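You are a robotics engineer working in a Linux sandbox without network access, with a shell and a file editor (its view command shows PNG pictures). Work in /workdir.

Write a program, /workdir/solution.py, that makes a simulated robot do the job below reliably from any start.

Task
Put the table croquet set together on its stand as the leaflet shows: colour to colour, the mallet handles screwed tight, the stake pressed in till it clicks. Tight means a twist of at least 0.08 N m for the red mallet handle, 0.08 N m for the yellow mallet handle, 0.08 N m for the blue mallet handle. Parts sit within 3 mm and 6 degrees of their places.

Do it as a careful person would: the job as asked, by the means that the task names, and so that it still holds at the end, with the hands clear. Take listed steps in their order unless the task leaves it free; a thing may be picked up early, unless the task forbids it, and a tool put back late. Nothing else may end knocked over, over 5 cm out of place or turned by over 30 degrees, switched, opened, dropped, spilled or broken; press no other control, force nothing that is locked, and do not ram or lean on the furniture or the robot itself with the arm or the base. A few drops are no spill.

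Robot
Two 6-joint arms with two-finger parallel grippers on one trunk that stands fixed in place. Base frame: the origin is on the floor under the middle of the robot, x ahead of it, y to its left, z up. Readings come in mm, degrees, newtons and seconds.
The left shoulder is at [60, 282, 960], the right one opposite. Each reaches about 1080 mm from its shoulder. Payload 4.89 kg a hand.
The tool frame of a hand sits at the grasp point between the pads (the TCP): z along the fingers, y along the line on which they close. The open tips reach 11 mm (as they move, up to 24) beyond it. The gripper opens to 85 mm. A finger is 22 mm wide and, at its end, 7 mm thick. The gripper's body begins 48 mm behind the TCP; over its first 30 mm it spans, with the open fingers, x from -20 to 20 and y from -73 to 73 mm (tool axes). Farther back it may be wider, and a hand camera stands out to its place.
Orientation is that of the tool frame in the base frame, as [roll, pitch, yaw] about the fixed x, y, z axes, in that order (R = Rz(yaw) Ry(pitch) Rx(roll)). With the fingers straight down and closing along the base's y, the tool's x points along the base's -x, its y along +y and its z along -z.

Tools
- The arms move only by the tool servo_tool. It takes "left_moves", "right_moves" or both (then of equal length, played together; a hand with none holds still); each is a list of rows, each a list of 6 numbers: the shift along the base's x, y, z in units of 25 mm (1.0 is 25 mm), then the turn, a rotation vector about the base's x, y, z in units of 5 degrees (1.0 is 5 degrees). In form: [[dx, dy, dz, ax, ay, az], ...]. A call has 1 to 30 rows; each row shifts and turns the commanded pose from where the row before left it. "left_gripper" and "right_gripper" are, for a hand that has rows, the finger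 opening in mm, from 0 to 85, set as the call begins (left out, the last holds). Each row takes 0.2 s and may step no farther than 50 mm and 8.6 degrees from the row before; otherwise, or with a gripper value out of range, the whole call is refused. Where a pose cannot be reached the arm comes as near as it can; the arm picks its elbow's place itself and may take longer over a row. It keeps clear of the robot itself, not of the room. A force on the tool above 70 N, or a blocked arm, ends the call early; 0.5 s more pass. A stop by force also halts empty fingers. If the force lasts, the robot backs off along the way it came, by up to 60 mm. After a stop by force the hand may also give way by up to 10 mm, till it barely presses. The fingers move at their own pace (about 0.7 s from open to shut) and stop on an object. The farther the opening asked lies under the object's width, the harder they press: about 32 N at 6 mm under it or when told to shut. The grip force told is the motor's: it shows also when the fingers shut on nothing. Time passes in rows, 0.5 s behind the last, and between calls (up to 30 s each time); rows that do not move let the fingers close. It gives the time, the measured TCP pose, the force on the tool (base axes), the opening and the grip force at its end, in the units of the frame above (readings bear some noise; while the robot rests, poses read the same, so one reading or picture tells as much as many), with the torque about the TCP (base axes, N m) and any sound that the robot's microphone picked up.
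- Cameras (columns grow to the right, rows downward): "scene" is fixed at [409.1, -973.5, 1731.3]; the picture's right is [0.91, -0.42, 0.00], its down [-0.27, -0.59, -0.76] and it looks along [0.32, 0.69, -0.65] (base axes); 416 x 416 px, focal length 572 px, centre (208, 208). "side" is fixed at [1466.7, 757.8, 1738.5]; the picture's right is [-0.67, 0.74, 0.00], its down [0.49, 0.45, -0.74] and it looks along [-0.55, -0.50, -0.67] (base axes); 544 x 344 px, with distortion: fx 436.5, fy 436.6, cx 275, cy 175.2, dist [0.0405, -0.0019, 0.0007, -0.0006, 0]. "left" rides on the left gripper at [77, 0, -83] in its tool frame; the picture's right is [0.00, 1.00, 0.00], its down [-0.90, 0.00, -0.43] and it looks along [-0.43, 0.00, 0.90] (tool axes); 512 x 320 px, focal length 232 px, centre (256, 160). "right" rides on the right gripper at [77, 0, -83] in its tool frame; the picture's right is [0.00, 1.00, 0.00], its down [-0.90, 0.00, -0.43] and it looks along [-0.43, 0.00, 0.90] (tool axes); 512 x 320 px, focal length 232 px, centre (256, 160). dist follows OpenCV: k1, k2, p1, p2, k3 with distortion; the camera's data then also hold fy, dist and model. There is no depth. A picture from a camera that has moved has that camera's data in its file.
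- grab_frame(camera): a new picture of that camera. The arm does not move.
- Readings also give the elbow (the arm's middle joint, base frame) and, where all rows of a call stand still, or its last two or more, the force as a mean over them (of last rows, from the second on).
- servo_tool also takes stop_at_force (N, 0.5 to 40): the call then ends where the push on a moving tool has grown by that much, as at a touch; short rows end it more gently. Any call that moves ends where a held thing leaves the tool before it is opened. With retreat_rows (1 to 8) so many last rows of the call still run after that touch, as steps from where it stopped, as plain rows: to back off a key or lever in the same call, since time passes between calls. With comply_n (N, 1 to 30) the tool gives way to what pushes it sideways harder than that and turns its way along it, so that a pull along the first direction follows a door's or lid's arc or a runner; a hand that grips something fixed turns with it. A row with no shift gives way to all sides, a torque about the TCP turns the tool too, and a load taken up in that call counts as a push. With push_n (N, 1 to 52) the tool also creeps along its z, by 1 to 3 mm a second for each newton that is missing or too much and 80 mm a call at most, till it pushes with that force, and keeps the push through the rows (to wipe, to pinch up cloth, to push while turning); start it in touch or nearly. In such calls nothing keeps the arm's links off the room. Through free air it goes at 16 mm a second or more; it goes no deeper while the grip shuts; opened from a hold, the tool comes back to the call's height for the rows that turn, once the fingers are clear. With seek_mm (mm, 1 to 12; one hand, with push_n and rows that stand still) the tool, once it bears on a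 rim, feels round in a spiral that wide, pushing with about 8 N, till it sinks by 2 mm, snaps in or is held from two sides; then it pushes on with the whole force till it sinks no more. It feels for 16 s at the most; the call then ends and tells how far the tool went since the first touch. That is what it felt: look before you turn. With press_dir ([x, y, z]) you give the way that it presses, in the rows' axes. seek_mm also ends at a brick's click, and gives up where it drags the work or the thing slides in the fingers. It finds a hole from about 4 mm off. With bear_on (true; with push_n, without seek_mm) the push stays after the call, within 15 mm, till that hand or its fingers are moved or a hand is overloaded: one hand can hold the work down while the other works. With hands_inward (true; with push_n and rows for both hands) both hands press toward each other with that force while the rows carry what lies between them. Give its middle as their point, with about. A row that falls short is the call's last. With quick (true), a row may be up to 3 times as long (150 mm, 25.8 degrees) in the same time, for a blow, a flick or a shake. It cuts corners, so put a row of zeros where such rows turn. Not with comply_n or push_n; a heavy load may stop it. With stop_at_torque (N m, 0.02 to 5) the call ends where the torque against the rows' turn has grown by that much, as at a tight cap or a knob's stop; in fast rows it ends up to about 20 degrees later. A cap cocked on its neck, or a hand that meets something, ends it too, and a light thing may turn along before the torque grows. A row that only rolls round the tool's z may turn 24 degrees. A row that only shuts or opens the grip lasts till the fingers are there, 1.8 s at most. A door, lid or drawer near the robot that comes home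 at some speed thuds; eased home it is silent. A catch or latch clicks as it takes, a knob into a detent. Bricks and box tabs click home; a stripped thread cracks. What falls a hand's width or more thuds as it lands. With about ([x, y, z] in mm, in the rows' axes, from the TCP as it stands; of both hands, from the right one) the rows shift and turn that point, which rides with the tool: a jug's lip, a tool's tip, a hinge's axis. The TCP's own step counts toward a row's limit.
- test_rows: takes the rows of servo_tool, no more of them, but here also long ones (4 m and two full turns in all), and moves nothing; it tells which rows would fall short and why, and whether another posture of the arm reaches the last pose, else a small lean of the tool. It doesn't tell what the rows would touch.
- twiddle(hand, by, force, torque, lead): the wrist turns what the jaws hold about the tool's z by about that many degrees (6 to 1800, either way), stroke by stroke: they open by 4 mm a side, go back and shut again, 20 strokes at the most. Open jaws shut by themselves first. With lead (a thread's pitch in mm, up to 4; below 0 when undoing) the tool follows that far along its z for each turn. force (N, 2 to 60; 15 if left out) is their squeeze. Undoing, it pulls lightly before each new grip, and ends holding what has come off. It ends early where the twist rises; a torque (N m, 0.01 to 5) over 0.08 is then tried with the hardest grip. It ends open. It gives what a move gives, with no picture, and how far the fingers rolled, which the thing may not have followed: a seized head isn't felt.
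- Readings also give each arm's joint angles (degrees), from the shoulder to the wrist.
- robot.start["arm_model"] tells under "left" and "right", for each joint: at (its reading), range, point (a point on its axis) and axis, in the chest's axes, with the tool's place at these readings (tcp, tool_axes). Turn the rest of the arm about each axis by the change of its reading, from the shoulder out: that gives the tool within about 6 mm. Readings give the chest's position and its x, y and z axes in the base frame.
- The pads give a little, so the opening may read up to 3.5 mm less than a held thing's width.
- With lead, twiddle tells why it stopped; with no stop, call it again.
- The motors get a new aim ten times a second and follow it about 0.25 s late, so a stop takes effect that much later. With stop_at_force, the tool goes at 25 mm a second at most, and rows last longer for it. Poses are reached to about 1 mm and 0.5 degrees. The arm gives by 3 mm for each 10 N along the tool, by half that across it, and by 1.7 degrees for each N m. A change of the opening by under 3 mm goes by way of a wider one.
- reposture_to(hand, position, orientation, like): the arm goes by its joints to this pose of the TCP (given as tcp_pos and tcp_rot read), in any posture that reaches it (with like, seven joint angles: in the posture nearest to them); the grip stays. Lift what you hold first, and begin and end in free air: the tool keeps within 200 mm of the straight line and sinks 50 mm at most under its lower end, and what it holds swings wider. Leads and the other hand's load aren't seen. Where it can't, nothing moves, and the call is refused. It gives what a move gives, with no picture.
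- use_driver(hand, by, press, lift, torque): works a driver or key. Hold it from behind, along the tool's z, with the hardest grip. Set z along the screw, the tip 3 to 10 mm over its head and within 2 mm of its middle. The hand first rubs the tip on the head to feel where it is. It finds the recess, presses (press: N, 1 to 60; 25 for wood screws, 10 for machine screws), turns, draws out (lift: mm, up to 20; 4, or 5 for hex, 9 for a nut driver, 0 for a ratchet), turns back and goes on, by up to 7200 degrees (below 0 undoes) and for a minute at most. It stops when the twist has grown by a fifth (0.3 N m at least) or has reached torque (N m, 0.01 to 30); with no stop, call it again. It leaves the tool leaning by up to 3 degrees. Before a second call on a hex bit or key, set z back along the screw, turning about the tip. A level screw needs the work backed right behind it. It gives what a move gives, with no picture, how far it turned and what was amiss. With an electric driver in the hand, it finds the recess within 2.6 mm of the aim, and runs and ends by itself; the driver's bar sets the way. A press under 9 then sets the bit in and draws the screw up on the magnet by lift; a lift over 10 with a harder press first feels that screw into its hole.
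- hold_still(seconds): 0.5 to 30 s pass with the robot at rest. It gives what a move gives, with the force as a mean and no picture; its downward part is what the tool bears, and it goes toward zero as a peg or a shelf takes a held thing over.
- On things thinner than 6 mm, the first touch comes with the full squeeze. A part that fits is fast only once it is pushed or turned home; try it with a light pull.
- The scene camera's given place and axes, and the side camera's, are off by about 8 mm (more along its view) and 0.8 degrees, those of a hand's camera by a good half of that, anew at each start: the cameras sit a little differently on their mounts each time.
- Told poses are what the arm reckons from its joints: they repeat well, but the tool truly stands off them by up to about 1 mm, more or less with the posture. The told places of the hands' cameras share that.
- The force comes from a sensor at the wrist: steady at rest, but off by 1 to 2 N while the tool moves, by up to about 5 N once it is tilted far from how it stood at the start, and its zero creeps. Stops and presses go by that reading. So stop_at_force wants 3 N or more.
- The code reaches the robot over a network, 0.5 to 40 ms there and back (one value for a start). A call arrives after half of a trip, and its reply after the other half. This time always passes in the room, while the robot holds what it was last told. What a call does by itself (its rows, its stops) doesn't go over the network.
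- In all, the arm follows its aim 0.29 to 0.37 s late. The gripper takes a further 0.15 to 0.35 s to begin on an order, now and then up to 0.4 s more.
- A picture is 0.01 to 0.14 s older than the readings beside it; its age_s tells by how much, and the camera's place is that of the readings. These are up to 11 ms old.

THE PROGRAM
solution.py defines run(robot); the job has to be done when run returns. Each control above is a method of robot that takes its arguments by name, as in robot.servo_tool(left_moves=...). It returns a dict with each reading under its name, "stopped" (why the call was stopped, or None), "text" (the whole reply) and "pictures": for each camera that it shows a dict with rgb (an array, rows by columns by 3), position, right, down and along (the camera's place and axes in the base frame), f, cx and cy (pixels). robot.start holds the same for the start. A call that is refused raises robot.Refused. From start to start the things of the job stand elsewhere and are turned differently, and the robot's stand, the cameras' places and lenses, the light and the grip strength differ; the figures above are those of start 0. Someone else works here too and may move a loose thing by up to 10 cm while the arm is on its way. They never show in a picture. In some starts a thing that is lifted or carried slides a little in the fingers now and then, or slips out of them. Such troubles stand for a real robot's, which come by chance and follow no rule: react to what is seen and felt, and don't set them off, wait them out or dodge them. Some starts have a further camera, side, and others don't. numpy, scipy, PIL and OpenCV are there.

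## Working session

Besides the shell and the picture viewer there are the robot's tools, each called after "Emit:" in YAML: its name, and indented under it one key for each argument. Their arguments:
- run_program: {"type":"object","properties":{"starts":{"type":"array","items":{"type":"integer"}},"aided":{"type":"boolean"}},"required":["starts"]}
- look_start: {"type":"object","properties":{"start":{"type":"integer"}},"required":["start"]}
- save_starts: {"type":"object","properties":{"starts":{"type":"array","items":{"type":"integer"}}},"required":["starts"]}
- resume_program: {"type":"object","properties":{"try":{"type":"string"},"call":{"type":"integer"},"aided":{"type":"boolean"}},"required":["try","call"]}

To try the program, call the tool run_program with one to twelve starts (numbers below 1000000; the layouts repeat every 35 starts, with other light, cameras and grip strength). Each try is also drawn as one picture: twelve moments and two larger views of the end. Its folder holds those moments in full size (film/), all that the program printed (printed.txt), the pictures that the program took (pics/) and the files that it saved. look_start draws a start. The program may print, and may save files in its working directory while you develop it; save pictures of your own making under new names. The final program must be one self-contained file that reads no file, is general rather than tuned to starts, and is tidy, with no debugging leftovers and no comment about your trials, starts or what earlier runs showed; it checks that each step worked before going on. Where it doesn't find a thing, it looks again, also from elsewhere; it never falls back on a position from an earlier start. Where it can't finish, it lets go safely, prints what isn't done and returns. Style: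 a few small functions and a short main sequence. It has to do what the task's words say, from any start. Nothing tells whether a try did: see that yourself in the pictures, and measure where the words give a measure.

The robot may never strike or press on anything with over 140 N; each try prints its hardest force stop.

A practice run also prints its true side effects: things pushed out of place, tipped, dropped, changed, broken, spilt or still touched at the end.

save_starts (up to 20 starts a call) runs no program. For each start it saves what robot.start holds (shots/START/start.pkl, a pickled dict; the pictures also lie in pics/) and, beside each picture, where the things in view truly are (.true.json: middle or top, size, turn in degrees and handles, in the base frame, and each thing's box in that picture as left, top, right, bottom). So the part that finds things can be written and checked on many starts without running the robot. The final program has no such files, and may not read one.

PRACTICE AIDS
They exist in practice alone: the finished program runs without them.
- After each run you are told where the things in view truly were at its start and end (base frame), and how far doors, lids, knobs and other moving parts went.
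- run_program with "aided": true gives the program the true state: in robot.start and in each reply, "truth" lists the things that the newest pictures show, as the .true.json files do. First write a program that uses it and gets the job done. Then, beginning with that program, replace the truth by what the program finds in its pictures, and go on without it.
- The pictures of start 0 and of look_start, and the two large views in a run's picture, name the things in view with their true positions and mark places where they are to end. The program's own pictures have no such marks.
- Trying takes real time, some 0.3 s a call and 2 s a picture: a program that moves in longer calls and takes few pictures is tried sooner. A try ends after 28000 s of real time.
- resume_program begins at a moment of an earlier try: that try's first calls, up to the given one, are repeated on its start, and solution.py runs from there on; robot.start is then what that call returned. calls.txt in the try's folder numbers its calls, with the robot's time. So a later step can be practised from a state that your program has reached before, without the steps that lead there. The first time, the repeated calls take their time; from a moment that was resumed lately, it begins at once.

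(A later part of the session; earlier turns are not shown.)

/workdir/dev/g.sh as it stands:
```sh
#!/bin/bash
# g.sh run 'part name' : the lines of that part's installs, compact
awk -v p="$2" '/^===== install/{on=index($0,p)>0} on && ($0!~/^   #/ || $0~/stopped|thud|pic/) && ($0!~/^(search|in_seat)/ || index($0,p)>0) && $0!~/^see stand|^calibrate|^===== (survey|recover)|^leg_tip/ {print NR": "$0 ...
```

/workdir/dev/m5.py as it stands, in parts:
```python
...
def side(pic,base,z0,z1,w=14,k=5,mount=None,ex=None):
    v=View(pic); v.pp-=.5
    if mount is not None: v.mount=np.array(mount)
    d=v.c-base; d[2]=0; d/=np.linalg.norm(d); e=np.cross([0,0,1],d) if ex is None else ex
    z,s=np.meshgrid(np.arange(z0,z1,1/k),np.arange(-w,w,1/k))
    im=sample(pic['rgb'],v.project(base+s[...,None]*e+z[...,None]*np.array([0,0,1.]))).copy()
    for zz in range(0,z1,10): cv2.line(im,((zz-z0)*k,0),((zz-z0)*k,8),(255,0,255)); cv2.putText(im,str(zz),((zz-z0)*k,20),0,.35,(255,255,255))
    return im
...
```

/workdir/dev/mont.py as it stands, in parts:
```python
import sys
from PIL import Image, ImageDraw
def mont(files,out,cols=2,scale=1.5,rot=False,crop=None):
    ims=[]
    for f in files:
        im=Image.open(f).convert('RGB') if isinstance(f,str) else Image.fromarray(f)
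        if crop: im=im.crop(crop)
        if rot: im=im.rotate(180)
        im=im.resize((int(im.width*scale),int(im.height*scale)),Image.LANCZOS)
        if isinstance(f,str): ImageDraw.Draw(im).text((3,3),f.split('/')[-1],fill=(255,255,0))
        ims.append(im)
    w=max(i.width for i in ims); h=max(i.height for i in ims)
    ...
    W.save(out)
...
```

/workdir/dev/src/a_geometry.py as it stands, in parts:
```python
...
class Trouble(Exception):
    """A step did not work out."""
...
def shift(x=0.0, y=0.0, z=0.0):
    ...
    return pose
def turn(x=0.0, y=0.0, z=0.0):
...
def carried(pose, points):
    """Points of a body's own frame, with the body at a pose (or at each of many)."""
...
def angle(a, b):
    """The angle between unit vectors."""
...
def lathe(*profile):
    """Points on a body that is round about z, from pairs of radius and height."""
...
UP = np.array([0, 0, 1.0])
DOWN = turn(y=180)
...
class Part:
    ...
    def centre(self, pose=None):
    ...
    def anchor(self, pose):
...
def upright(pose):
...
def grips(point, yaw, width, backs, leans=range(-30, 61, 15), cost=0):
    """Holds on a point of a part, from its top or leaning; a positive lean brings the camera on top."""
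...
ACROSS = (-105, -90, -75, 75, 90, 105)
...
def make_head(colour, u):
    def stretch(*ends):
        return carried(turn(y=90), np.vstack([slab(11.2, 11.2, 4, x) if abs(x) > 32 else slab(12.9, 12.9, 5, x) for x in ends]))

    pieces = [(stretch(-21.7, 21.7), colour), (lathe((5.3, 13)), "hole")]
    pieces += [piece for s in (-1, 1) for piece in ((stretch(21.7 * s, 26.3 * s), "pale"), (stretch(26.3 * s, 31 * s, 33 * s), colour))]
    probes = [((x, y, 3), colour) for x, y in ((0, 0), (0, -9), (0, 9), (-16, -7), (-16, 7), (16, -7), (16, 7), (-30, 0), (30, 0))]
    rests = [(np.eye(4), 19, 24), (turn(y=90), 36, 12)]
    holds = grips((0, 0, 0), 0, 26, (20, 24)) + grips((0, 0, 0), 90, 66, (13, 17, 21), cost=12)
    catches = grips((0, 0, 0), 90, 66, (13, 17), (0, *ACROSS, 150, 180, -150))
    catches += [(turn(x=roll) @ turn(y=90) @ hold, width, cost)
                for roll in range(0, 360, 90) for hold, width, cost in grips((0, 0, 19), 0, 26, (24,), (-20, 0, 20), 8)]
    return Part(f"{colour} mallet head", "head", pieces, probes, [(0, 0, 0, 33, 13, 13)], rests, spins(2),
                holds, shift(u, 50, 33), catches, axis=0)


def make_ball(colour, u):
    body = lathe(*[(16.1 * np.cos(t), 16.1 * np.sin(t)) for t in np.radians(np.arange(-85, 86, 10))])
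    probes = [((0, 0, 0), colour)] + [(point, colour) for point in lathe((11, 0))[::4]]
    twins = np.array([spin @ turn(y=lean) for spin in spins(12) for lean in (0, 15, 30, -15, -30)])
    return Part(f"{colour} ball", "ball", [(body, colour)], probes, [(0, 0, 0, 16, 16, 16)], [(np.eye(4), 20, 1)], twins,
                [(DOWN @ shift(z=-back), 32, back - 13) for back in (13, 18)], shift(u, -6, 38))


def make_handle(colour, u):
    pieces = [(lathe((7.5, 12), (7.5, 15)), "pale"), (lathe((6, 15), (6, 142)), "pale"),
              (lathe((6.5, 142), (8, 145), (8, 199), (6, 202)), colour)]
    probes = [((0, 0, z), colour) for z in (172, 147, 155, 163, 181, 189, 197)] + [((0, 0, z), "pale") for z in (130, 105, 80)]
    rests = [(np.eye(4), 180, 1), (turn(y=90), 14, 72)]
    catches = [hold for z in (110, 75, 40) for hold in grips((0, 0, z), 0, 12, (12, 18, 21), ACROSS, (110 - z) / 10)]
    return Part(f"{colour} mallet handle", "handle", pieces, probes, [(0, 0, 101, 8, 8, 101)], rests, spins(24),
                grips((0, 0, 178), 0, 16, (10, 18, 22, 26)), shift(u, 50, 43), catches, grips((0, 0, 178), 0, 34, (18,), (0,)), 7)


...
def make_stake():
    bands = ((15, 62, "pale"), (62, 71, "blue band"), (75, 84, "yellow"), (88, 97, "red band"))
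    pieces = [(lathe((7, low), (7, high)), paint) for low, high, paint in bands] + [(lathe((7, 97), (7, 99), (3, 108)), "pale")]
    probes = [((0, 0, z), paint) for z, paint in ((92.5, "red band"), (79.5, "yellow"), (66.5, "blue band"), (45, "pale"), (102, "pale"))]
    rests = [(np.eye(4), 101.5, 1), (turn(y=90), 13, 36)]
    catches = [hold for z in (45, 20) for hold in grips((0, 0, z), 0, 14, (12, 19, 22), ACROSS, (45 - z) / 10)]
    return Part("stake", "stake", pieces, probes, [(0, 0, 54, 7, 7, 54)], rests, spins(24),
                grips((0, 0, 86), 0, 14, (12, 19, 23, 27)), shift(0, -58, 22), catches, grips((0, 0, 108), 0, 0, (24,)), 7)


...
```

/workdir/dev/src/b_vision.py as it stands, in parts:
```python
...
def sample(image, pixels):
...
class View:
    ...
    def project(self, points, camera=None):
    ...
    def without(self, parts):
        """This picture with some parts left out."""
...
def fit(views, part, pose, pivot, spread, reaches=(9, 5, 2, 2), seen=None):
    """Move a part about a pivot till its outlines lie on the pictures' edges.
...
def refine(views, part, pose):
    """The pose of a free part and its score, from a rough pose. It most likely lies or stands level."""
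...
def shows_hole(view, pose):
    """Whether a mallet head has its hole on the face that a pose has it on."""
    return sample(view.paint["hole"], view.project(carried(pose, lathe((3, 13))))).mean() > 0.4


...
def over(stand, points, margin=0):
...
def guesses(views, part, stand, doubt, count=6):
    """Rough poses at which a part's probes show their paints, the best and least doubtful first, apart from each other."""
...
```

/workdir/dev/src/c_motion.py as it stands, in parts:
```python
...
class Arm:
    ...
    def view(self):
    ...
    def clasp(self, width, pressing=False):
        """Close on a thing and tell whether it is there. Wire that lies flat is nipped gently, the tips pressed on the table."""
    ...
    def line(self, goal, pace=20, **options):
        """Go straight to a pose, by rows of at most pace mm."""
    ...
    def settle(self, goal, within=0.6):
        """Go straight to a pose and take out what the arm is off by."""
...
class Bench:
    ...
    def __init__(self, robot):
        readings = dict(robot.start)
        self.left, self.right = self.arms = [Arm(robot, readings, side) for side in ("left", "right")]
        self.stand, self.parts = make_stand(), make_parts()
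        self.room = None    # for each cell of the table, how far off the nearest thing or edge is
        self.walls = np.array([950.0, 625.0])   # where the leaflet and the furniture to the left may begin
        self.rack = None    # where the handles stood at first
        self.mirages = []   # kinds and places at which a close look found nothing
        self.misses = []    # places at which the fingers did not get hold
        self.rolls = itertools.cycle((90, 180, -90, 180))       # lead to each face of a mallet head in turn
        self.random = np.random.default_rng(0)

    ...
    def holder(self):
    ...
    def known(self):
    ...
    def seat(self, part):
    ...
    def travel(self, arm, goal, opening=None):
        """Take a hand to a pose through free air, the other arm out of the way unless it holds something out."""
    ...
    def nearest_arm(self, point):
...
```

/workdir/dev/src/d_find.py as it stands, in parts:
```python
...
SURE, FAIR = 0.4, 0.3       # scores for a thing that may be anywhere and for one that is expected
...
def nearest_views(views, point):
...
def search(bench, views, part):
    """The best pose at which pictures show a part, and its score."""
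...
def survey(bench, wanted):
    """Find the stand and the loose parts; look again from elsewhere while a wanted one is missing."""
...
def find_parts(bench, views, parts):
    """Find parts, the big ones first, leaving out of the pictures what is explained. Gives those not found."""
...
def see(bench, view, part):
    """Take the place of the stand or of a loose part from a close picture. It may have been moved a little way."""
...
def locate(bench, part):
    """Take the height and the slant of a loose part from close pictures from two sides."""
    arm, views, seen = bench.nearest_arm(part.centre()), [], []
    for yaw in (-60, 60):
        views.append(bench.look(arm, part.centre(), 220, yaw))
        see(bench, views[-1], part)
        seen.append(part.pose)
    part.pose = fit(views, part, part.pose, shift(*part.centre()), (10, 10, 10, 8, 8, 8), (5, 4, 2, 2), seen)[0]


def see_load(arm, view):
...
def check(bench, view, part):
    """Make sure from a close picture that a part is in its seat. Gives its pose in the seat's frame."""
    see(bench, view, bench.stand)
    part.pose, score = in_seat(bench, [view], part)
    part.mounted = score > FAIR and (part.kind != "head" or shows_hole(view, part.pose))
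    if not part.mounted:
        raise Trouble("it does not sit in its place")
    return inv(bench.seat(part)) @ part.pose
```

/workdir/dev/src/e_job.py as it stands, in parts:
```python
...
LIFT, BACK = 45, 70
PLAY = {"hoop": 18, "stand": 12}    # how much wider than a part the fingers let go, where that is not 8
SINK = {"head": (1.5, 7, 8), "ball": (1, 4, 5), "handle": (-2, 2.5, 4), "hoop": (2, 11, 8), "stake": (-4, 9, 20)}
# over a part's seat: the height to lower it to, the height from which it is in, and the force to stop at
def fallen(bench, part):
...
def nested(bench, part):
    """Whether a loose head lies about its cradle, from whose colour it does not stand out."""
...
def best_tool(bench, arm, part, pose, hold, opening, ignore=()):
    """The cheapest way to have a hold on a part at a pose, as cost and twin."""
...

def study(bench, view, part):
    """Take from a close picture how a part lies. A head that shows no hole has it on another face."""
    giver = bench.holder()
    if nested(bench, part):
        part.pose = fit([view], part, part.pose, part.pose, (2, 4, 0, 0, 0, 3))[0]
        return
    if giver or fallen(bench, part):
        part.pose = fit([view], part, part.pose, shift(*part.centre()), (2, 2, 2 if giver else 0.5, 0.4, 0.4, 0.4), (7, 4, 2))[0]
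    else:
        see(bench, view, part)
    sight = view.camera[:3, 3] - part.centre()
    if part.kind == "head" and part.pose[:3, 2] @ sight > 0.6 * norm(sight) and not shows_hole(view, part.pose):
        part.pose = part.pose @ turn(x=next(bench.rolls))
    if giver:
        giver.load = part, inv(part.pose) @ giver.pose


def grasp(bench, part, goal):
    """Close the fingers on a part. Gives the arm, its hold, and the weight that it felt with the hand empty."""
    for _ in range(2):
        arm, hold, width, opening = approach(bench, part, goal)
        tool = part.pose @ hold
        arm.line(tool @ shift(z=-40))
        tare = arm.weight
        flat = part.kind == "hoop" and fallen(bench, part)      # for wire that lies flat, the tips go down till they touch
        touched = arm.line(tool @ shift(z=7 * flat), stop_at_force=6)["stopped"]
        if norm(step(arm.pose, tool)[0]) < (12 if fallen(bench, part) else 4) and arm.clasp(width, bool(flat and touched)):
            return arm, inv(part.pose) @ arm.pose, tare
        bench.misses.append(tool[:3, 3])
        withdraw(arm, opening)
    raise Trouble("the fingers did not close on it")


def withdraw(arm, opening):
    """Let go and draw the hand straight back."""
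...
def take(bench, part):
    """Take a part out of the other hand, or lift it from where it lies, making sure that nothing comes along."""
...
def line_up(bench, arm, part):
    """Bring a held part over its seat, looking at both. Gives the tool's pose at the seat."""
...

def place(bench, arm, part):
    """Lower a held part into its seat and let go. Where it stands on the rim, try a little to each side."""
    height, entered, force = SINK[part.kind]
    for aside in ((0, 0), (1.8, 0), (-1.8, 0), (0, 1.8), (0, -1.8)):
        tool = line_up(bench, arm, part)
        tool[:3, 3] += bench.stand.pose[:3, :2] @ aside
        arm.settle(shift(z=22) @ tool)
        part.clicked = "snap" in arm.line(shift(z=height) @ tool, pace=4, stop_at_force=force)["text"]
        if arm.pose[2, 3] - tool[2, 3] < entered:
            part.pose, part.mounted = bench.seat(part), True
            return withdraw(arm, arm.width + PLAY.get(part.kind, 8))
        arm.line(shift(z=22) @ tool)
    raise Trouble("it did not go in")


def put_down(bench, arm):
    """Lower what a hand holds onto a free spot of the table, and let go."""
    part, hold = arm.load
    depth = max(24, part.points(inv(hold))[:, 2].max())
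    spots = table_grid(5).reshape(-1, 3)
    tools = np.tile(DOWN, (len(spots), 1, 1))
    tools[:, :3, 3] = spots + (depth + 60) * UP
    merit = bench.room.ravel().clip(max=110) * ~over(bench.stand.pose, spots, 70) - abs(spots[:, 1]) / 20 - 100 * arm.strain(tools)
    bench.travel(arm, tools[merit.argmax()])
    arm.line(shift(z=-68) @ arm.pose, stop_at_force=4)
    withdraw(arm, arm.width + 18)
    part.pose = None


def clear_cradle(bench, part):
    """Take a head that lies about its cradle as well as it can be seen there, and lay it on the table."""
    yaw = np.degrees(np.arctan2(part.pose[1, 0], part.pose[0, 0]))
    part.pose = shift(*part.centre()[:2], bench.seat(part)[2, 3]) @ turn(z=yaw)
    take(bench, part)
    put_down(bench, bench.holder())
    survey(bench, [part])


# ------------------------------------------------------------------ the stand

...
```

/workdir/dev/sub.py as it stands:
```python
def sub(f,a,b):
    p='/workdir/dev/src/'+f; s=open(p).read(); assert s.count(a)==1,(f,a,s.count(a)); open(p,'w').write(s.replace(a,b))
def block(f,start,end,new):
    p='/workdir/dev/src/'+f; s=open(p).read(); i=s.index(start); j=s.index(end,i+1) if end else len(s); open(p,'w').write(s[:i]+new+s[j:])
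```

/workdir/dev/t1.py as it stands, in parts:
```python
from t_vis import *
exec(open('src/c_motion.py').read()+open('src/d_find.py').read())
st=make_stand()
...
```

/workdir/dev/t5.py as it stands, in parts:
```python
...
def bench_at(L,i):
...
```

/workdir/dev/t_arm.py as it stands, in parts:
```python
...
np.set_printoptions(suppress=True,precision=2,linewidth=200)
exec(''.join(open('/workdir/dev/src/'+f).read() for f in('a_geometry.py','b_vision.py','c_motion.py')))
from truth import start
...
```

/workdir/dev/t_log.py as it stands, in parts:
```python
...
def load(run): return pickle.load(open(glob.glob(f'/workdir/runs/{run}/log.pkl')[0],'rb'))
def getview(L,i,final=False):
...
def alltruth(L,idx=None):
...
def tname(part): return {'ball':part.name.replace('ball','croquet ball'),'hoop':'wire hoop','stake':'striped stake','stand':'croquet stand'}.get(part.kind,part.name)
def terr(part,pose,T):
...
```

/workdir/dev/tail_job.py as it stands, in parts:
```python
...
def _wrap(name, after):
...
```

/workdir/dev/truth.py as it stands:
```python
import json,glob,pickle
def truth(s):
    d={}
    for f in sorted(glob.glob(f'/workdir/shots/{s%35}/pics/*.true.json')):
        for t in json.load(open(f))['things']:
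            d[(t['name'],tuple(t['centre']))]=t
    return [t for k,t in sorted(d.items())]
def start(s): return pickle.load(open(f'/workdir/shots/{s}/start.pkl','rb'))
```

```bash
cd /workdir/dev; python3 - <<'EOF'
from sub import *
block('a_geometry.py','''    catches = grips((0, 0, 0), 90, 66, (13, 17), (0, *ACROSS''','''    return Part(f"{colour} mallet head"''','''    catches = holds + [(turn(x=roll) @ turn(y=90) @ hold, width, cost)      # on end, it is held aslant and so topples when set down
                       for roll in range(0, 360, 90) for hold, width, cost in grips((0, 0, 19), 0, 26, (20,), (-30, 30, 45))]
''')
sub('a_geometry.py','''    return Part(f"{colour} ball", "ball", [(body, colour)], probes, [(0, 0, 0, 16, 16, 16)], [(np.eye(4), 20, 1)], twins,
                [(DOWN @ shift(z=-back), 32, back - 13) for back in (13, 18)], shift(u, -6, 38))
''','''    holds = [(DOWN @ shift(z=-back), 32, back - 13) for back in (13, 18)]
    return Part(f"{colour} ball", "ball", [(body, colour)], probes, [(0, 0, 0, 16, 16, 16)], [(np.eye(4), 20, 1)], twins,
                holds, shift(u, -6, 38), holds)
''')
sub('a_geometry.py','''for z in (110, 75, 40) for hold in grips((0, 0, z), 0, 12, (12, 18, 21), ACROSS, (110 - z) / 10)]''',
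 '''for z in (110, 130, 85, 60, 35) for hold in grips((0, 0, z), 0, 12, (12, 18, 21), ACROSS, abs(110 - z) / 10)]''')
sub('a_geometry.py','''for z in (45, 20) for hold in grips((0, 0, z), 0, 14, (12, 19, 22), ACROSS, (45 - z) / 10)]''',
 '''for z in (45, 25, 65, 90) for hold in grips((0, 0, z), 0, 14, (12, 19, 22), ACROSS, abs(40 - z) / 4)]''')
sub('b_vision.py','''    return sample(view.paint["hole"], view.project(carried(pose, lathe((3, 13))))).mean() > 0.4
''','''    middle, *sides = (sample(view.paint["hole"], view.project(carried(pose @ shift(x), lathe((3, 13))))).mean() for x in (0, -14, 14))
    return middle - min(sides) > 0.4
''')
sub('c_motion.py','''        self.rolls = itertools.cycle((90, 180, -90, 180))       # lead to each face of a mallet head in turn
''','')
sub('d_find.py','''    """Take the height and the slant of a loose part from close pictures from two sides."""''','''    """Take the height and the slant of a loose part from close pictures from two sides. Gives the pictures."""''')
sub('d_find.py','''(10, 10, 10, 8, 8, 8), (5, 4, 2, 2), seen)[0]
''','''(10, 10, 10, 8, 8, 8), (5, 4, 2, 2), seen)[0]
    return views
''')
sub('d_find.py','''    part.mounted = score > FAIR and (part.kind != "head" or shows_hole(view, part.pose))
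''','''    part.mounted = score > FAIR and (part.kind != "head" or shows_hole(view, part.pose) and angle(part.pose[:3, 2], UP) < 4)
''')
block('e_job.py','def study','def grasp','''def study(bench, view, part):
    """Take from a close picture how a part lies."""
    giver = bench.holder()
    if nested(bench, part):
        part.pose = fit([view], part, part.pose, part.pose, (2, 4, 0, 0, 0, 3))[0]
    elif giver or fallen(bench, part):
        part.pose = fit([view], part, part.pose, shift(*part.centre()), (2, 2, 2 if giver else 0.5, 0.4, 0.4, 0.4), (7, 4, 2))[0]
    else:
        see(bench, view, part)
    if giver:
        giver.load = part, inv(part.pose) @ giver.pose


''')
sub('e_job.py','"head": (1.5, 7, 8)','"head": (3, 7, 8)')
block('e_job.py','def place','def put_down','''def place(bench, arm, part):
    """Lower a held part into its seat and let go. Where it stands on the rim, look again, then try a little to each side."""
    height, entered, force = SINK[part.kind]
    for aside in ((0, 0), (0, 0), (1.8, 0), (-1.8, 0), (0, 1.8), (0, -1.8)):
        tool = line_up(bench, arm, part)
        tool[:3, 3] += bench.stand.pose[:3, :2] @ aside
        arm.settle(shift(z=22) @ tool)
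        weight = arm.weight
        part.clicked = "snap" in arm.line(shift(z=height) @ tool, pace=4, stop_at_force=force)["text"]
        perched = part.kind == "head" and weight - arm.weight > 2.5     # one end bears on the rim while the other sinks
        if arm.pose[2, 3] - tool[2, 3] < entered and not perched:
            part.pose, part.mounted = bench.seat(part), True
            return withdraw(arm, arm.width + PLAY.get(part.kind, 8))
        arm.line(shift(z=22) @ tool)
    raise Trouble("it did not go in")


''')
block('e_job.py','def clear_cradle','# ------------------------------------------------------------------ the stand','''def hole_up(bench, part):
    return any(shows_hole(view, part.pose) for view in locate(bench, part)) and upright(part.pose)


def roll(bench, part):
    """Take a head by its ends, tip it over its edge and let it settle on its next face."""
    before, after = (hold for hold, _, _ in grips((0, 0, 0), 90, 66, (13,), (-15, 45)))
    arm = bench.nearest_arm(part.centre())
    cost, twin = best_tool(bench, arm, part, part.pose, after, 84)
    if not np.isfinite(cost) or not upright(part.pose):
        raise Trouble("it cannot be rolled where it lies")
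    pose = part.pose @ twin
    bench.travel(arm, pose @ before @ shift(z=-BACK), 84)
    if not arm.line(pose @ before, stop_at_force=6)["stopped"] and arm.clasp(66):
        arm.line(shift(z=10) @ pose @ before)
        arm.line(shift(z=10) @ pose @ after)
        arm.line(pose @ after, pace=3, stop_at_force=4)
    withdraw(arm, 84)


def turn_up(bench, part):
    """See that a loose head lies free, its hole on top. If not, lay it on the open table and roll it face by face."""
    if nested(bench, part):
        yaw = np.degrees(np.arctan2(part.pose[1, 0], part.pose[0, 0]))
        part.pose = shift(*part.centre()[:2], bench.seat(part)[2, 3]) @ turn(z=yaw)
    elif hole_up(bench, part):
        return
    take(bench, part)
    put_down(bench, bench.holder())
    survey(bench, [part])
    for _ in range(6):
        if hole_up(bench, part):
            return
        roll(bench, part)
    raise Trouble("its hole was not found")


''')
sub('e_job.py','''        if nested(bench, part):
            clear_cradle(bench, part)
''','''        if nested(bench, part) or part.kind == "head" and part.failures and not bench.holder():
            turn_up(bench, part)
''')
EOF
cat >> tail_job.py <<'EOF'
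_wrap('hole_up', lambda r, s, b, p: f'{p.name} {r}')
_wrap('roll', lambda r, s, b, p: f'{p.name}')
EOF
grep -n "def see(" -A22 src/d_find.py | head -5; W=200 ./g.sh 033_start236 'stake' | head -40; W=200 ./g.sh 033_start238 'stake' | head -60
```

```text
131:def see(bench, view, part):
132-    """Take the place of the stand or of a loose part from a close picture. It may have been moved a little way."""
133-    rest = view.without([other for other in bench.known() if other is not part])
134-    probes = carried(part.pose, np.array([point for point, _ in part.probes], float))
135-    if part is bench.stand and sample(rest.open, rest.project(probes)).sum() < 6:       # only a corner of it shows
938: ===== install stake real 1312
939: plan stake right hold [-0. 0. 98.] z [0.0,0.0,-1.0] w 14 o 32 
(pic 140) 942: see stake [0.7] at [844. -329. 803.] err [0.6 1.3 0. ] tilt 0.1/0 
946: grasp stake tare -0.9 o 14.0 
(pic 141) 951: see_load [0.75] at [711. 41. 861.] err [0.3 1.5 0.3] tilt 0.6/0 hold [0.2 0.6 98.4] 
954: INJECT drop stake [712.1 40.1 894.4]
957: FAILED it slipped out of the fingers
(pic 142 143 144 145 146 147) 989: search stake [0.13,0.42,0.17,0.14,0.23,0.26] [803. -74. 765.] tilt 89 
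994: ===== install stake real 1385
(pic 148) 997: search stake [0.32,0.28,0.18,0.13,0.27,0.37] [888. -63. 747.] tilt 90 
998: see stake [0.15,0.32,0.28,0.18,0.13,0.27,0.37] at [888. -63. 747.] err [111.1 27.9 -71.1] tilt 90.0/26 
(pic 149) 1001: search stake [0.3,0.13,0.07,0.43,0.1,0.17] [879. 57. 747.] tilt 90 
1002: see stake [0.04,0.3,0.13,0.07,0.43,0.1,0.17] at [879. 57. 747.] err [22.4 159.4 -123.2] tilt 90.0/16 
1003: locate stake at [880. 56. 748.] err [22.6 158.2 -121.6] tilt 91.2/16 
1004: plan stake left hold [-19. 0. 20.] z [1.0,0.0,0.0] w 14 o 22 
(pic 150) 1008: study stake at [880. 56. 748.] err [222.6 516.2 -275.6] tilt 91.2/3 
(pic 151) 1016: search stake [0.06,0.21,0.05,0.06,0.1,0.05] [805. -109. 748.] tilt 90 
1017: see TROUBLE the stake is not where it was [0.0,0.06,0.21,0.05,0.06,0.1,0.05]
1018: locate TROUBLE the stake is not where it was [0.0,0.06,0.21,0.05,0.06,0.1,0.05]
1019: grasp TROUBLE the stake is not where it was [0.17,0.0,0.06,0.21,0.05,0.06,0.1,0.05]
1020: FAILED the stake is not where it was
(pic 152 153 154) 1031: #510 t1154 R17 -> [671.6,-111.1,1089.6] [180,0,180] F [-0.5,0.0,0.7] o 0.0 heard: thud LEFT
(pic 155 156 157) 1050: search stake [0.25,0.18,0.23,0.23,0.1,0.14] [745. -130. 749.] tilt 90 
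(pic 158 159 160 161 162 163) 1073: search stake [0.5,0.28,0.34,0.34,0.13,0.15] [740. -132. 753.] tilt 90 
1078: ===== install stake real 1501
(pic 164) 1081: see stake [0.78] at [743. -134. 748.] err [5. 0.5 -8.4] tilt 81.2/93 
(pic 165) 1084: see stake [0.56] at [742. -129. 755.] err [4.3 4.6 -1.5] tilt 90.0/93 
1085: locate stake at [741. -131. 757.] err [3. 3. 0.5] tilt 92.3/93 
1086: plan stake right hold [-21.3 -5.7 45. ] z [0.97,0.26,0.0] w 14 o 22 
(pic 166) 1089: study stake at [740. -131. 756.] err [2.4 2.8 0.5] tilt 92.3/93 
1091: #536 t1212 R5 sf=6 -> [738.9,-141.7,788.6] [166,-2,-143] F [-1.0,-0.2,2.0] o 22.0 STOP
(pic 167) 1097: see stake [0.78] at [742. -134. 750.] err [3.8 0.4 -5.9] tilt 82.9/93 
(pic 168) 1100: see stake [0.57] at [741. -129. 751.] err [3.3 5. -5. ] tilt 82.9/93 
1101: locate stake at [740. -132. 757.] err [2.2 2.2 0.9] tilt 91.6/93 
1102: plan stake right hold [-21.3 -5.7 20. ] z [0.97,0.26,0.0] w 14 o 22 
(pic 169) 1105: study stake at [738. -133. 757.] err [0.5 1.3 0.8] tilt 91.7/93 
1107: #547 t1232 R4 sf=6 -> [717.6,-159.9,789.6] [163,-2,-143] F [-1.2,0.2,2.5] o 22.0 STOP
1111: grasp TROUBLE the fingers did not close on it [0.78,0.56,0.78,0.57]
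1112: FAILED the fingers did not close on it
(pic 170 171 172 173 174 175) 1140: search stake [0.53,0.32,0.16,0.19,0.4,0.23] [739. -133. 754.] tilt 90 
1589: ===== install stake real 2179
1590: plan stake right hold [-0. 0. 98.] z [0.0,-0.0,-1.0] w 14 o 32 
(pic 287) 1593: see stake [0.64] at [886. -437. 803.] err [0.7 1.5 0. ] tilt 0.0/0 
1597: grasp stake tare -0.0 o 13.9 
1601: INJECT drop stake [787.2 -221.8 920.6]
1604: FAILED it slipped out of the fingers
(pic 288 289 290 291 292 293) 1631: search stake [0.11,0.18,0.37,0.21,0.15,0.35] [579. 558. 803.] tilt 0 
(pic 294 295 296 297 298 299) 1656: search stake [0.21,0.47,0.19,0.13,0.23,0.29] [783. 117. 764.] tilt 90 
1660: ===== install stake real 2261
(pic 300) 1663: search stake [0.21,0.13,0.26,0.26,0.17,0.26] [814. 105. 746.] tilt 90 
1664: see TROUBLE the stake is not where it was [0.04,0.21,0.13,0.26,0.26,0.17,0.26]
1665: locate TROUBLE the stake is not where it was [0.04,0.21,0.13,0.26,0.26,0.17,0.26]
1666: grasp TROUBLE the stake is not where it was [0.04,0.21,0.13,0.26,0.26,0.17,0.26]
1667: FAILED the stake is not where it was
(pic 301 302 303 304 305 306) 1694: search stake [0.24,0.26,0.21,0.15,0.33,0.04] [554. 560. 746.] tilt 90 
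(pic 307 308 309 310 311 312) 1718: search stake [0.03,0.04,0.14,0.45,0.31,0.03] [788. 62. 764.] tilt 90 
1722: ===== install stake real 2338
(pic 313) 1726: search stake [0.04,0.06,0.09,0.0,0.0,0.12] [693. 206. 765.] tilt 90 
1727: see TROUBLE the stake is not where it was [0.05,0.04,0.06,0.09,0.0,0.0,0.12]
1728: locate TROUBLE the stake is not where it was [0.05,0.04,0.06,0.09,0.0,0.0,0.12]
1729: grasp TROUBLE the stake is not where it was [0.05,0.04,0.06,0.09,0.0,0.0,0.12]
1730: FAILED the stake is not where it was
(pic 314 315 316 317 318 319) 1757: search stake [0.27,0.24,0.19,0.08,0.17,0.23] [552. 559. 746.] tilt 90 
(pic 320 321 322 323 324 325) 1782: search stake [0.21,0.07,0.2,0.06,0.3,0.39] [776. -158. 749.] tilt 90 
(pic 326 327 328 329 330 331) 1807: search stake [0.16,0.22,0.15,0.0,0.34,0.52] [798. 57. 764.] tilt 90 
1811: ===== install stake real 2468
(pic 332) 1814: search stake [0.1,0.08,0.04,0.05,0.16,0.04] [646. -131. 765.] tilt 90 
1815: see TROUBLE the stake is not where it was [0.16,0.1,0.08,0.04,0.05,0.16,0.04]
1816: locate TROUBLE the stake is not where it was [0.16,0.1,0.08,0.04,0.05,0.16,0.04]
1817: grasp TROUBLE the stake is not where it was [0.16,0.1,0.08,0.04,0.05,0.16,0.04]
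1818: FAILED the stake is not where it was
(pic 333 334 335 336 337 338) 1845: search stake [0.39,0.24,0.13,0.12,0.28,0.01] [551. 560. 746.] tilt 90 
(pic 339 340 341 342 343 344) 1869: search stake [0.09,0.16,0.33,0.07,0.31,0.15] [774. -158. 752.] tilt 90 
(pic 345 346 347 348 349 350) 1893: search stake [0.24,0.08,0.2,0.15,0.21,0.25] [534. 529. 746.] tilt 90 
1897: FAILED it was not found
1901: real time 2596 cpu 393
```

```bash
cd /workdir/dev; python3 - <<'EOF'
from t5 import *
for run,i in (('033_start238',290),('033_start236',172)):
    L=load(run); print([t for t in alltruth(L,range(i-3,i+4)) if 'stake' in t['name']])
EOF
cat q3.py | head -12; python3 q3.py 033_start236 738,-134,756 164 165 166 169; cp /tmp/a.png /tmp/b.png;  python3 q3.py 033_start238 776,-158,750 291 292 323 324
```

```text
[{'name': 'striped stake', 'centre': [885.0, -439.0, 803.0], 'size': [14.0, 14.0, 108.0], 'yaw': -98.0, 'tilt': 0, 'foot_top_z': [749.0, 857.0]}, {'name': 'striped stake', 'centre': [774.0, -159.0, 754.0], 'size': [14.0, 14.0, 108.0], 'yaw': -68.0, 'tilt': 80, 'foot_top_z': [737.0, 770.0]}]
[{'name': 'striped stake', 'centre': [738.0, -134.0, 756.0], 'size': [14.0, 14.0, 108.0], 'yaw': 125.0, 'tilt': 93, 'foot_top_z': [745.0, 768.0]}]
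from t5 import *
from PIL import Image
L=load(sys.argv[1]); pt=np.array(eval(sys.argv[2]),float); ims=[]
for i in map(int,sys.argv[3:]):
    v=getview(L,i); a=crop(v,[],pt,45,4); v2=copy.copy(v); v2.rgb=paints(v).astype(np.float32)
    for k,c in (('red band',(255,0,0)),('blue band',(0,60,255))): m=v.paint[k][...,None]; v2.rgb=v2.rgb*(1-m)+m*c
    ims.append(np.vstack([a,crop(v2,[],pt,45,4)]))
Image.fromarray(np.hstack(ims)).save('/tmp/a.png')
```

View /tmp/b.png

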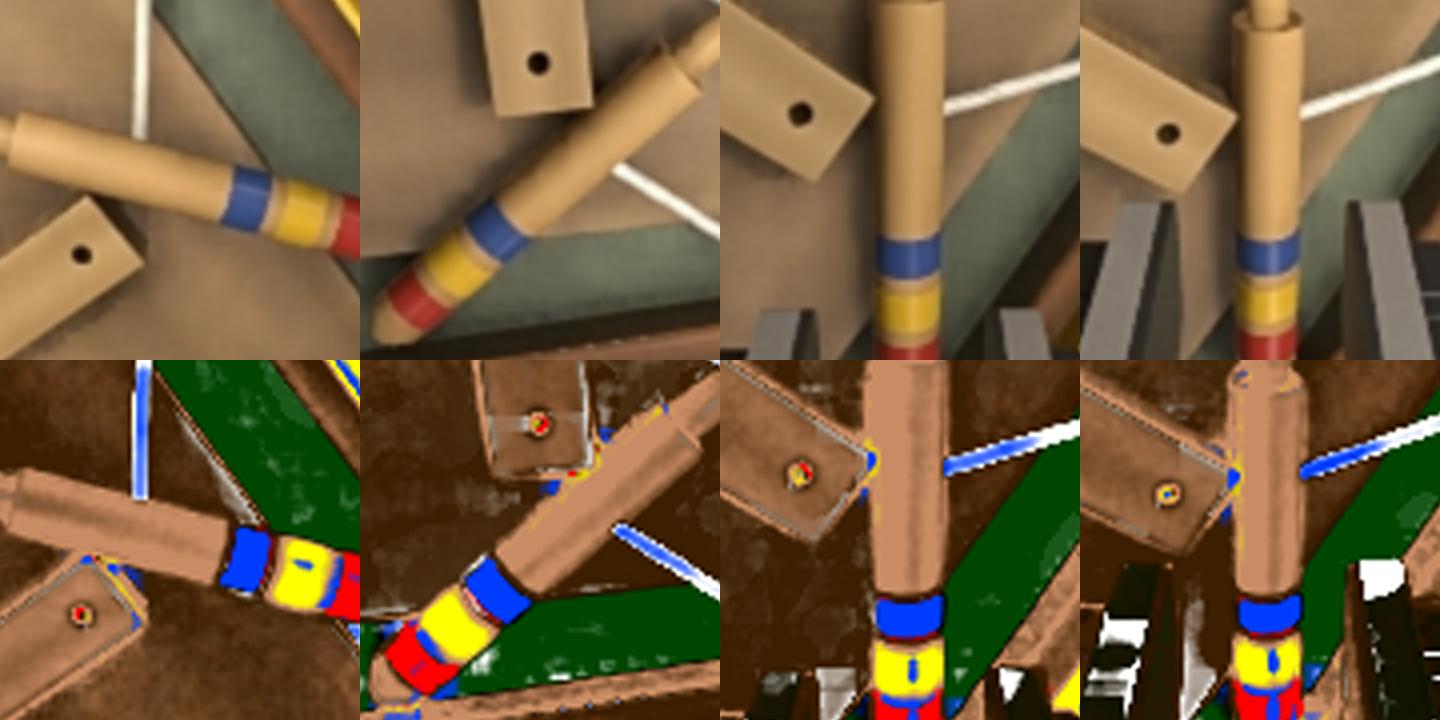

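View /tmp/a.png

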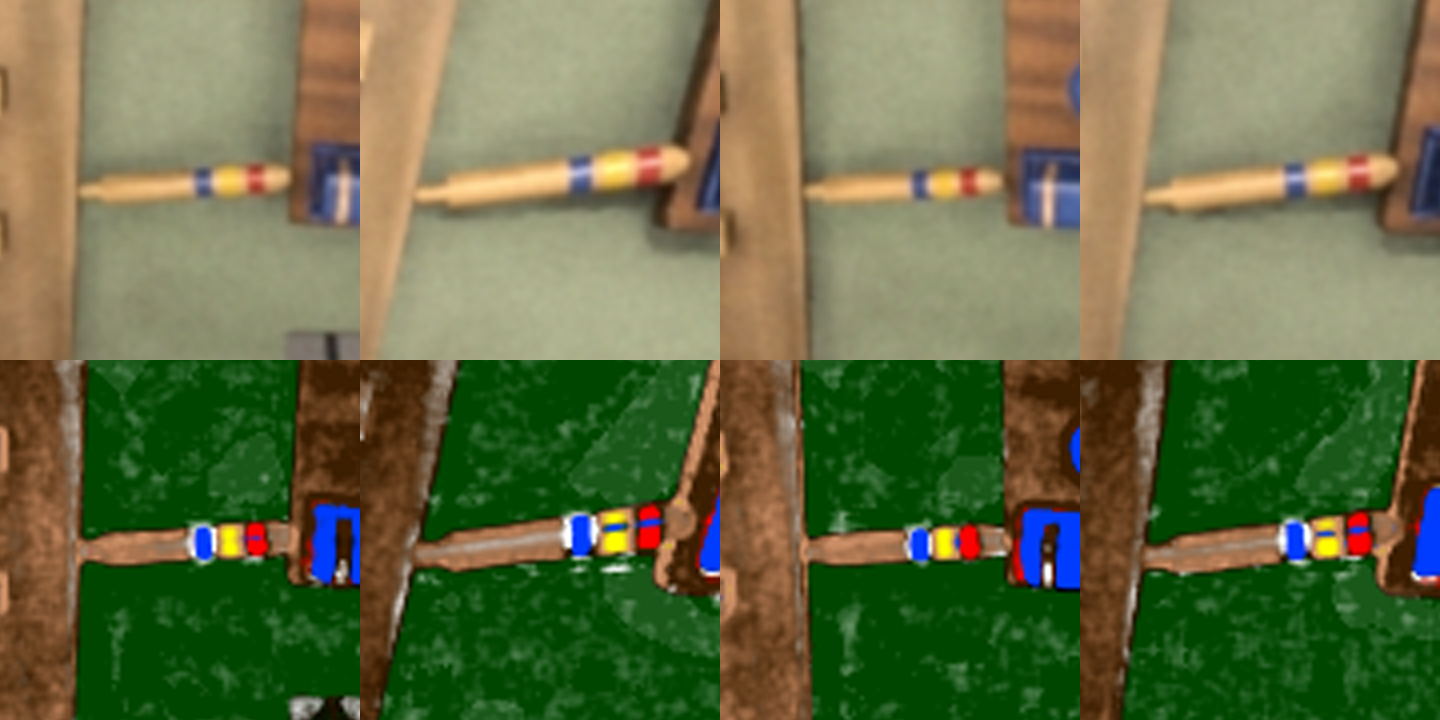

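```bash
cd /workdir/dev; cat > t11.py <<'EOF'
# surveys with fallen parts: does find_parts find them?
from t5 import *
import multiprocessing as mp
def job(a):
    d,i=a; L=pickle.load(open(d,'rb')); V=L['views']; views=[getview(L,k,True) for k in range(i,i+6)]; T=alltruth(L,range(i,i+6))
    b=bench_at(L,min(i+6,len(V)-1))
    if b.stand.pose is None: return []
    last=V[i+5]['truth']; seen={}
    for k in range(i,i+6):
        for t in V[k]['truth'] or []: seen[(t['name'],tuple(np.round(np.array(t['centre'])/6)))]=t
    T=list(seen.values())
    for p in b.parts:
        e,t=terr(p,b.seat(p),T); p.mounted=e is not None and norm(e[:2])<4.5 and abs(e[2])<(11 if p.kind=='handle' else 3) and p.pose is not None
        if p.mounted: p.pose=b.seat(p)
    hs=[np.array(t['centre']) for t in V[0]['truth']+V[3]['truth']+V[4]['truth']+V[1]['truth'] if 'handle' in t['name']]; b.rack=hs[0] if hs else None
    find_parts(b,views,[p for p in b.parts if not p.mounted]); out=[]
    for t in T:
        ps=[p for p in b.parts if tname(p)==t['name'] and p.kind!='ball']
        if ps and t['centre'][2]>735 and t['centre'][2]<830:
            if any(p.mounted and norm(p.centre()-t['centre'])<12 for p in ps): continue
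            hit=any(p.pose is not None and norm((p.centre()-t['centre'])[:2])<14 for p in ps)
            out.append((ps[0].kind,t['tilt']>35,hit,d.split('/')[3][-6:],i,t['centre'],t['tilt']))
    for p in b.parts:
        if p.pose is not None and not p.mounted:
            e,t=terr(p,p.pose,T)
            if e is None or norm(e[:2])>14: out.append((p.kind,'ghost',False,d.split('/')[3][-6:],i,p.centre().round().tolist(),0))
    return out
if __name__=='__main__':
    jobs=[]
    for d in sorted(glob.glob('/workdir/runs/0[23]*/log.pkl'))[6:]:
        V=pickle.load(open(d,'rb'))['views']; i=10; keys=set()
        while i<len(V)-5:
            if all(v['tool'][2,3]>1085 and v['opening']<2 and v['truth'] for v in V[i:i+6]) and [v['side'] for v in V[i:i+6]]==['left']*3+['right']*3:
                f=frozenset((t['name'],tuple(t['centre'])) for v in V[i:i+6] for t in v['truth'] if t['tilt']>35 and 735<t['centre'][2]<830 and any(w in t['name'] for w in ('stake','hoop','handle','head')))
                if f and sum(k[0]==f for k in keys)<2: jobs.append((d,i)); keys.add((f,i))
                i+=6
            else: i+=1
    res=sum(mp.Pool(2).map(job,jobs),[])
    pickle.dump(res,open('/tmp/t11.pkl','wb'))
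    import collections; c=collections.Counter((r[0],str(r[1]),r[2]) for r in res); print(len(jobs),sorted(c.items()))
    for r in res:
        if not r[2] and r[1]!='ghost': print(r)
EOF
time python3 t11.py
```

```text
Traceback (most recent call last):
  File "/workdir/dev/t11.py", line 34, in <module>
    f=frozenset((t['name'],tuple(t['centre'])) for v in V[i:i+6] for t in v['truth'] if t['tilt']>35 and 735<t['centre'][2]<830 and any(w in t['name'] for w in ('stake','hoop','handle','head')))
  File "/workdir/dev/t11.py", line 34, in <genexpr>
    f=frozenset((t['name'],tuple(t['centre'])) for v in V[i:i+6] for t in v['truth'] if t['tilt']>35 and 735<t['centre'][2]<830 and any(w in t['name'] for w in ('stake','hoop','handle','head')))
                                                                                        ~^^^^^^^^
KeyError: 'tilt'

real	0m1.293s
user	0m0.997s
sys	0m0.229s
```

```bash
cd /workdir/dev; sed -i "s/if t\['tilt'\]>35 and 735/if t.get('tilt',0)>35 and 735/" t11.py; time python3 t11.py
```

```text
75 [(('handle', 'True', False), 6), (('handle', 'True', True), 26), (('handle', 'ghost', False), 9), (('head', 'False', True), 66), (('head', 'True', False), 8), (('head', 'True', True), 11), (('hoop', 'False', True), 196), (('hoop', 'True', True), 40), (('stake', 'False', True), 65), (('stake', 'True', False), 4), (('stake', 'True', True), 6), (('stake', 'ghost', False), 2)]
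('handle', True, False, 'art114', 45, [1095.0, -104.0, 748.0], 90)
('handle', True, False, 'art114', 51, [1095.0, -104.0, 748.0], 90)
('handle', True, False, 'art114', 51, [813.0, -85.0, 764.0], 100)
('handle', True, False, 'tart40', 41, [903.0, -179.0, 766.0], 90)
('handle', True, False, 'tart40', 47, [903.0, -179.0, 766.0], 90)
('handle', True, False, 'tart40', 94, [904.0, -180.0, 766.0], 90)
('stake', True, False, 'art236', 152, [738.0, -134.0, 756.0], 93)
('head', True, False, 'art237', 53, [802.0, -34.0, 778.0], 90)
('head', True, False, 'art237', 63, [802.0, -34.0, 778.0], 90)
('head', True, False, 'art237', 76, [802.0, -34.0, 778.0], 90)
('head', True, False, 'art237', 76, [802.0, 143.0, 778.0], 90)
('head', True, False, 'art237', 83, [802.0, -34.0, 778.0], 90)
('head', True, False, 'art237', 271, [802.0, -34.0, 778.0], 90)
('head', True, False, 'art237', 281, [802.0, -34.0, 778.0], 90)
('stake', True, False, 'art237', 281, [871.0, -169.0, 762.0], 109)
('head', True, False, 'art237', 287, [802.0, -34.0, 778.0], 90)
('stake', True, False, 'art238', 288, [774.0, -159.0, 754.0], 80)
('stake', True, False, 'art238', 294, [774.0, -159.0, 754.0], 80)
real	6m4.176s
user	10m52.871s
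sys	0m13.166s
```

```bash
cd /workdir/dev; cat > t12.py <<'EOF'
from t5 import *
import t_log
cases=[('0*_start114',51,'handle'),('028_start40',41,'handle'),('028_start40',94,'handle'),('033_start236',152,'stake'),('033_start237',281,'stake'),('033_start238',288,'stake'),('033_start238',294,'stake'),('033_start238',307,'stake'),('033_start238',326,'stake')]
res=pickle.load(open('/tmp/t11.pkl','rb'))
for run,i,kind in cases:
  for d in sorted(glob.glob(f'/workdir/runs/{run}/log.pkl')):
    L=pickle.load(open(d,'rb')); V=L['views']
    if len(V)<i+6 or not all(v['tool'][2,3]>1085 and v['opening']<2 for v in V[i:i+6]): continue
    views=[getview(L,k,True) for k in range(i,i+6)]; T=alltruth(L,range(i+1,i+6)); b=bench_at(L,min(i+6,len(V)-1))
    ts=[t for t in T if kind in t['name'] and t['tilt']>35 and 735<t['centre'][2]<830 and t['centre'][0]<1000]
    if not ts: continue
    t=ts[-1]; p=[q for q in b.parts if tname(q)==t['name']][0]; b.rack=np.array([t for t in V[0]['truth']+V[1]['truth']+V[3]['truth']+V[4]['truth'] if 'handle' in t['name']][0]['centre'])
    views=[v.without([q for q in b.known() if q is not p]) for v in views]
    print(d.split('/')[3],i,t['name'],t['centre'],t['tilt'])
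    for g in guesses(views,p,b.stand.pose,lambda poses:0.2*~upright(poses)+0.4*over(b.stand.pose,p.centre(poses))):
        near=nearest_views(views,p.anchor(g)); a=refine(near,p,g); one=[refine([v],p,g) for v in near]
        print('   ',p.centre(g).round(),'*' if norm((p.centre(g)-t['centre'])[:2])<25 else ' ',len(near),round(a[1],2),[round(float(o[1]),2) for o in one])
    pose,s=search(b,views,p); print('   ->',p.centre(pose).round(),round(s,2))
EOF
python3 t12.py
```

```text
025_start114 51 blue mallet handle [813.0, -85.0, 764.0] 100
    [817. -96. 748.] * 3 0.81 [0.88, 0.34, 0.9]
    [810. -83. 749.] * 5 0.7 [0.69, 0.36, 0.9, 0.81, 0.71]
    [ 830. -103.  748.] * 4 0.55 [0.6, 0.26, 0.6, 0.3]
    [844. -97. 748.]   2 0.39 [0.39, 0.09]
    [826. -83. 749.] * 4 0.5 [0.55, 0.26, 0.91, 0.53]
    [ 818. -111.  747.]   3 0.57 [0.59, 0.25, 0.58]
   -> [814. -89. 763.] 0.81
028_start40 94 red mallet handle [821.0, -200.0, 764.0] 85
    [ 829. -202.  748.] * 4 0.58 [0.66, 0.75, 0.69, 0.38]
    [ 816. -196.  748.] * 4 0.38 [0.59, 0.74, 0.7, 0.38]
    [ 833. -188.  747.] * 4 0.46 [0.49, 0.7, 0.73, 0.46]
    [ 816. -210.  747.] * 4 0.53 [0.58, 0.72, 0.42, 0.54]
    [742.  35. 765.]   6 0.05 [0.0, 0.0, 0.38, 0.0, 0.0, 0.1]
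    [766.  30. 765.]   6 0.1 [0.0, 0.0, 0.03, 0.12, 0.0, 0.05]
   -> [ 823. -198.  757.] 0.58
033_start236 152 striped stake [738.0, -134.0, 756.0] 93
    [803. -51. 764.]   5 0.22 [0.16, 0.13, 0.12, 0.26, 0.2]
    [805. -78. 765.]   3 0.32 [0.42, 0.26, 0.21]
    [759. -60. 764.]   6 0.19 [0.1, 0.06, 0.0, 0.33, 0.19, 0.13]
    [727. -49. 766.]   4 0.22 [0.25, 0.23, 0.15, 0.37]
    [ 747. -130.  746.] * 4 0.25 [0.01, 0.65, 0.45, 0.48]
    [745. -97. 764.]   5 0.13 [0.08, 0.16, 0.07, 0.11, 0.12]
   -> [ 742. -133.  749.] 0.25
033_start237 281 striped stake [871.0, -169.0, 762.0] 109
    [ 870. -171.  747.] * 4 0.34 [0.46, 0.21, 0.53, 0.52]
    [ 883. -165.  747.] * 4 0.33 [0.36, 0.23, 0.61, 0.46]
    [809. -31. 765.]   1 0.23 [0.23]
    [773. 132. 765.]   2 0.16 [0.12, 0.12]
    [791. -31. 765.]   2 0.1 [0.14, 0.11]
    [789.  45. 765.]   1 0.36 [0.36]
   -> [ 873. -169.  748.] 0.34
033_start238 288 striped stake [774.0, -159.0, 754.0] 80
    [575. 563. 803.]   1 0.11 [0.11]
    [576. 547. 803.]   1 0.15 [0.15]
    [780. 118. 765.]   2 0.2 [0.24, 0.0]
    [795. 117. 765.]   2 0.34 [0.22, 0.0]
    [782. -54. 764.]   1 0.22 [0.22]
    [764.  43. 765.]   2 0.2 [0.06, 0.01]
   -> [579. 558. 803.] 0.11
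033_start238 294 striped stake [774.0, -159.0, 754.0] 80
    [980. 593. 747.]   3 0.21 [0.1, 0.31, 0.01]
    [791. 117. 765.]   1 0.08 [0.08]
    [776. 118. 765.]   1 0.02 [0.02]
    [762.  42. 764.]   2 0.24 [0.37, 0.15]
    [796.  41. 764.]   2 0.43 [0.1, 0.27]
    [ 771. -159.  747.] * 4 0.34 [0.45, 0.49, 0.47, 0.38]
   -> [790.  40. 763.] 0.43
033_start238 307 striped stake [774.0, -159.0, 754.0] 80
    [789. 116. 765.]   1 0.08 [0.08]
    [775. 115. 765.]   1 0.04 [0.04]
    [767.  41. 765.]   1 0.21 [0.21]
    [797.  41. 764.]   2 0.17 [0.05, 0.0]
    [792.  62. 764.]   2 0.43 [0.12, 0.3]
    [ 777. -157.  747.] * 4 0.38 [0.44, 0.5, 0.46, 0.48]
   -> [788.  61. 764.] 0.43
033_start238 326 striped stake [774.0, -159.0, 754.0] 80
    [536. 570. 747.]   1 0.11 [0.11]
    [624. 524. 803.]   1 0.05 [0.05]
    [576. 555. 746.]   1 0.22 [0.22]
    [773. 117. 764.]   1 0.0 [0.0]
    [795. 119. 765.]   2 0.15 [0.09, 0.0]
    [761.  42. 764.]   2 0.15 [0.15, 0.0]
   -> [575. 555. 746.] 0.22
```

```bash
cd /workdir/dev; python3 - <<'EOF'
from sub import *
sub('a_geometry.py','rests = [(np.eye(4), 180, 1), (turn(y=90), 14, 72)]','rests = [(np.eye(4), 180, 1), (turn(y=90), 14, 72), (turn(y=90), 30, 72)]')
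sub('a_geometry.py','rests = [(np.eye(4), 101.5, 1), (turn(y=90), 13, 36)]','rests = [(np.eye(4), 101.5, 1), (turn(y=90), 13, 36), (turn(y=90), 25, 36), (turn(y=75), 30, 36)]')
EOF
python3 t12.py | grep -v '^    \[.*\]   [0-9]'
```

```text
025_start114 51 blue mallet handle [813.0, -85.0, 764.0] 100
    [817. -96. 748.] * 3 0.81 [0.88, 0.34, 0.9]
    [810. -92. 764.] * 2 0.4 [0.63, 0.77]
    [810. -83. 749.] * 5 0.7 [0.69, 0.36, 0.9, 0.81, 0.71]
    [ 830. -103.  748.] * 4 0.55 [0.6, 0.26, 0.6, 0.3]
    [ 813. -106.  764.] * 2 0.45 [0.61, 0.5]
   -> [814. -89. 763.] 0.81
028_start40 94 red mallet handle [821.0, -200.0, 764.0] 85
    [ 825. -205.  765.] * 2 0.67 [0.72, 0.64]
    [ 814. -197.  763.] * 4 0.6 [0.7, 0.71, 0.64, 0.54]
    [ 829. -202.  748.] * 4 0.58 [0.66, 0.75, 0.69, 0.38]
    [ 799. -191.  763.] * 3 0.31 [0.37, 0.3, 0.3]
    [ 816. -196.  748.] * 4 0.38 [0.59, 0.74, 0.7, 0.38]
    [ 830. -191.  765.] * 4 0.58 [0.6, 0.7, 0.7, 0.35]
   -> [ 821. -200.  764.] 0.67
033_start236 152 striped stake [738.0, -134.0, 756.0] 93
    [ 742. -140.  758.] * 5 0.23 [0.03, 0.01, 0.47, 0.44, 0.48]
   -> [ 740. -137.  759.] 0.23
033_start237 281 striped stake [871.0, -169.0, 762.0] 109
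    [ 870. -171.  747.] * 4 0.34 [0.46, 0.21, 0.53, 0.52]
    [ 883. -165.  747.] * 4 0.33 [0.36, 0.23, 0.61, 0.46]
   -> [ 873. -169.  748.] 0.34
033_start238 288 striped stake [774.0, -159.0, 754.0] 80
    [ 770. -158.  758.] * 5 0.52 [0.5, 0.07, 0.51, 0.48, 0.43]
    [ 782. -151.  754.] * 5 0.52 [0.52, 0.14, 0.43, 0.48, 0.56]
   -> [ 774. -158.  754.] 0.52
033_start238 294 striped stake [774.0, -159.0, 754.0] 80
    [ 770. -159.  759.] * 4 0.45 [0.43, 0.56, 0.48, 0.41]
    [ 783. -154.  754.] * 4 0.48 [0.42, 0.51, 0.57, 0.47]
   -> [ 774. -157.  752.] 0.48
033_start238 307 striped stake [774.0, -159.0, 754.0] 80
    [ 773. -156.  754.] * 4 0.47 [0.51, 0.42, 0.51, 0.47]
   -> [ 774. -157.  753.] 0.47
033_start238 326 striped stake [774.0, -159.0, 754.0] 80
    [ 779. -155.  753.] * 5 0.52 [0.55, 0.6, 0.48, 0.6, 0.5]
    [ 768. -163.  758.] * 5 0.45 [0.57, 0.54, 0.5, 0.4, 0.32]
   -> [ 774. -157.  752.] 0.52
```

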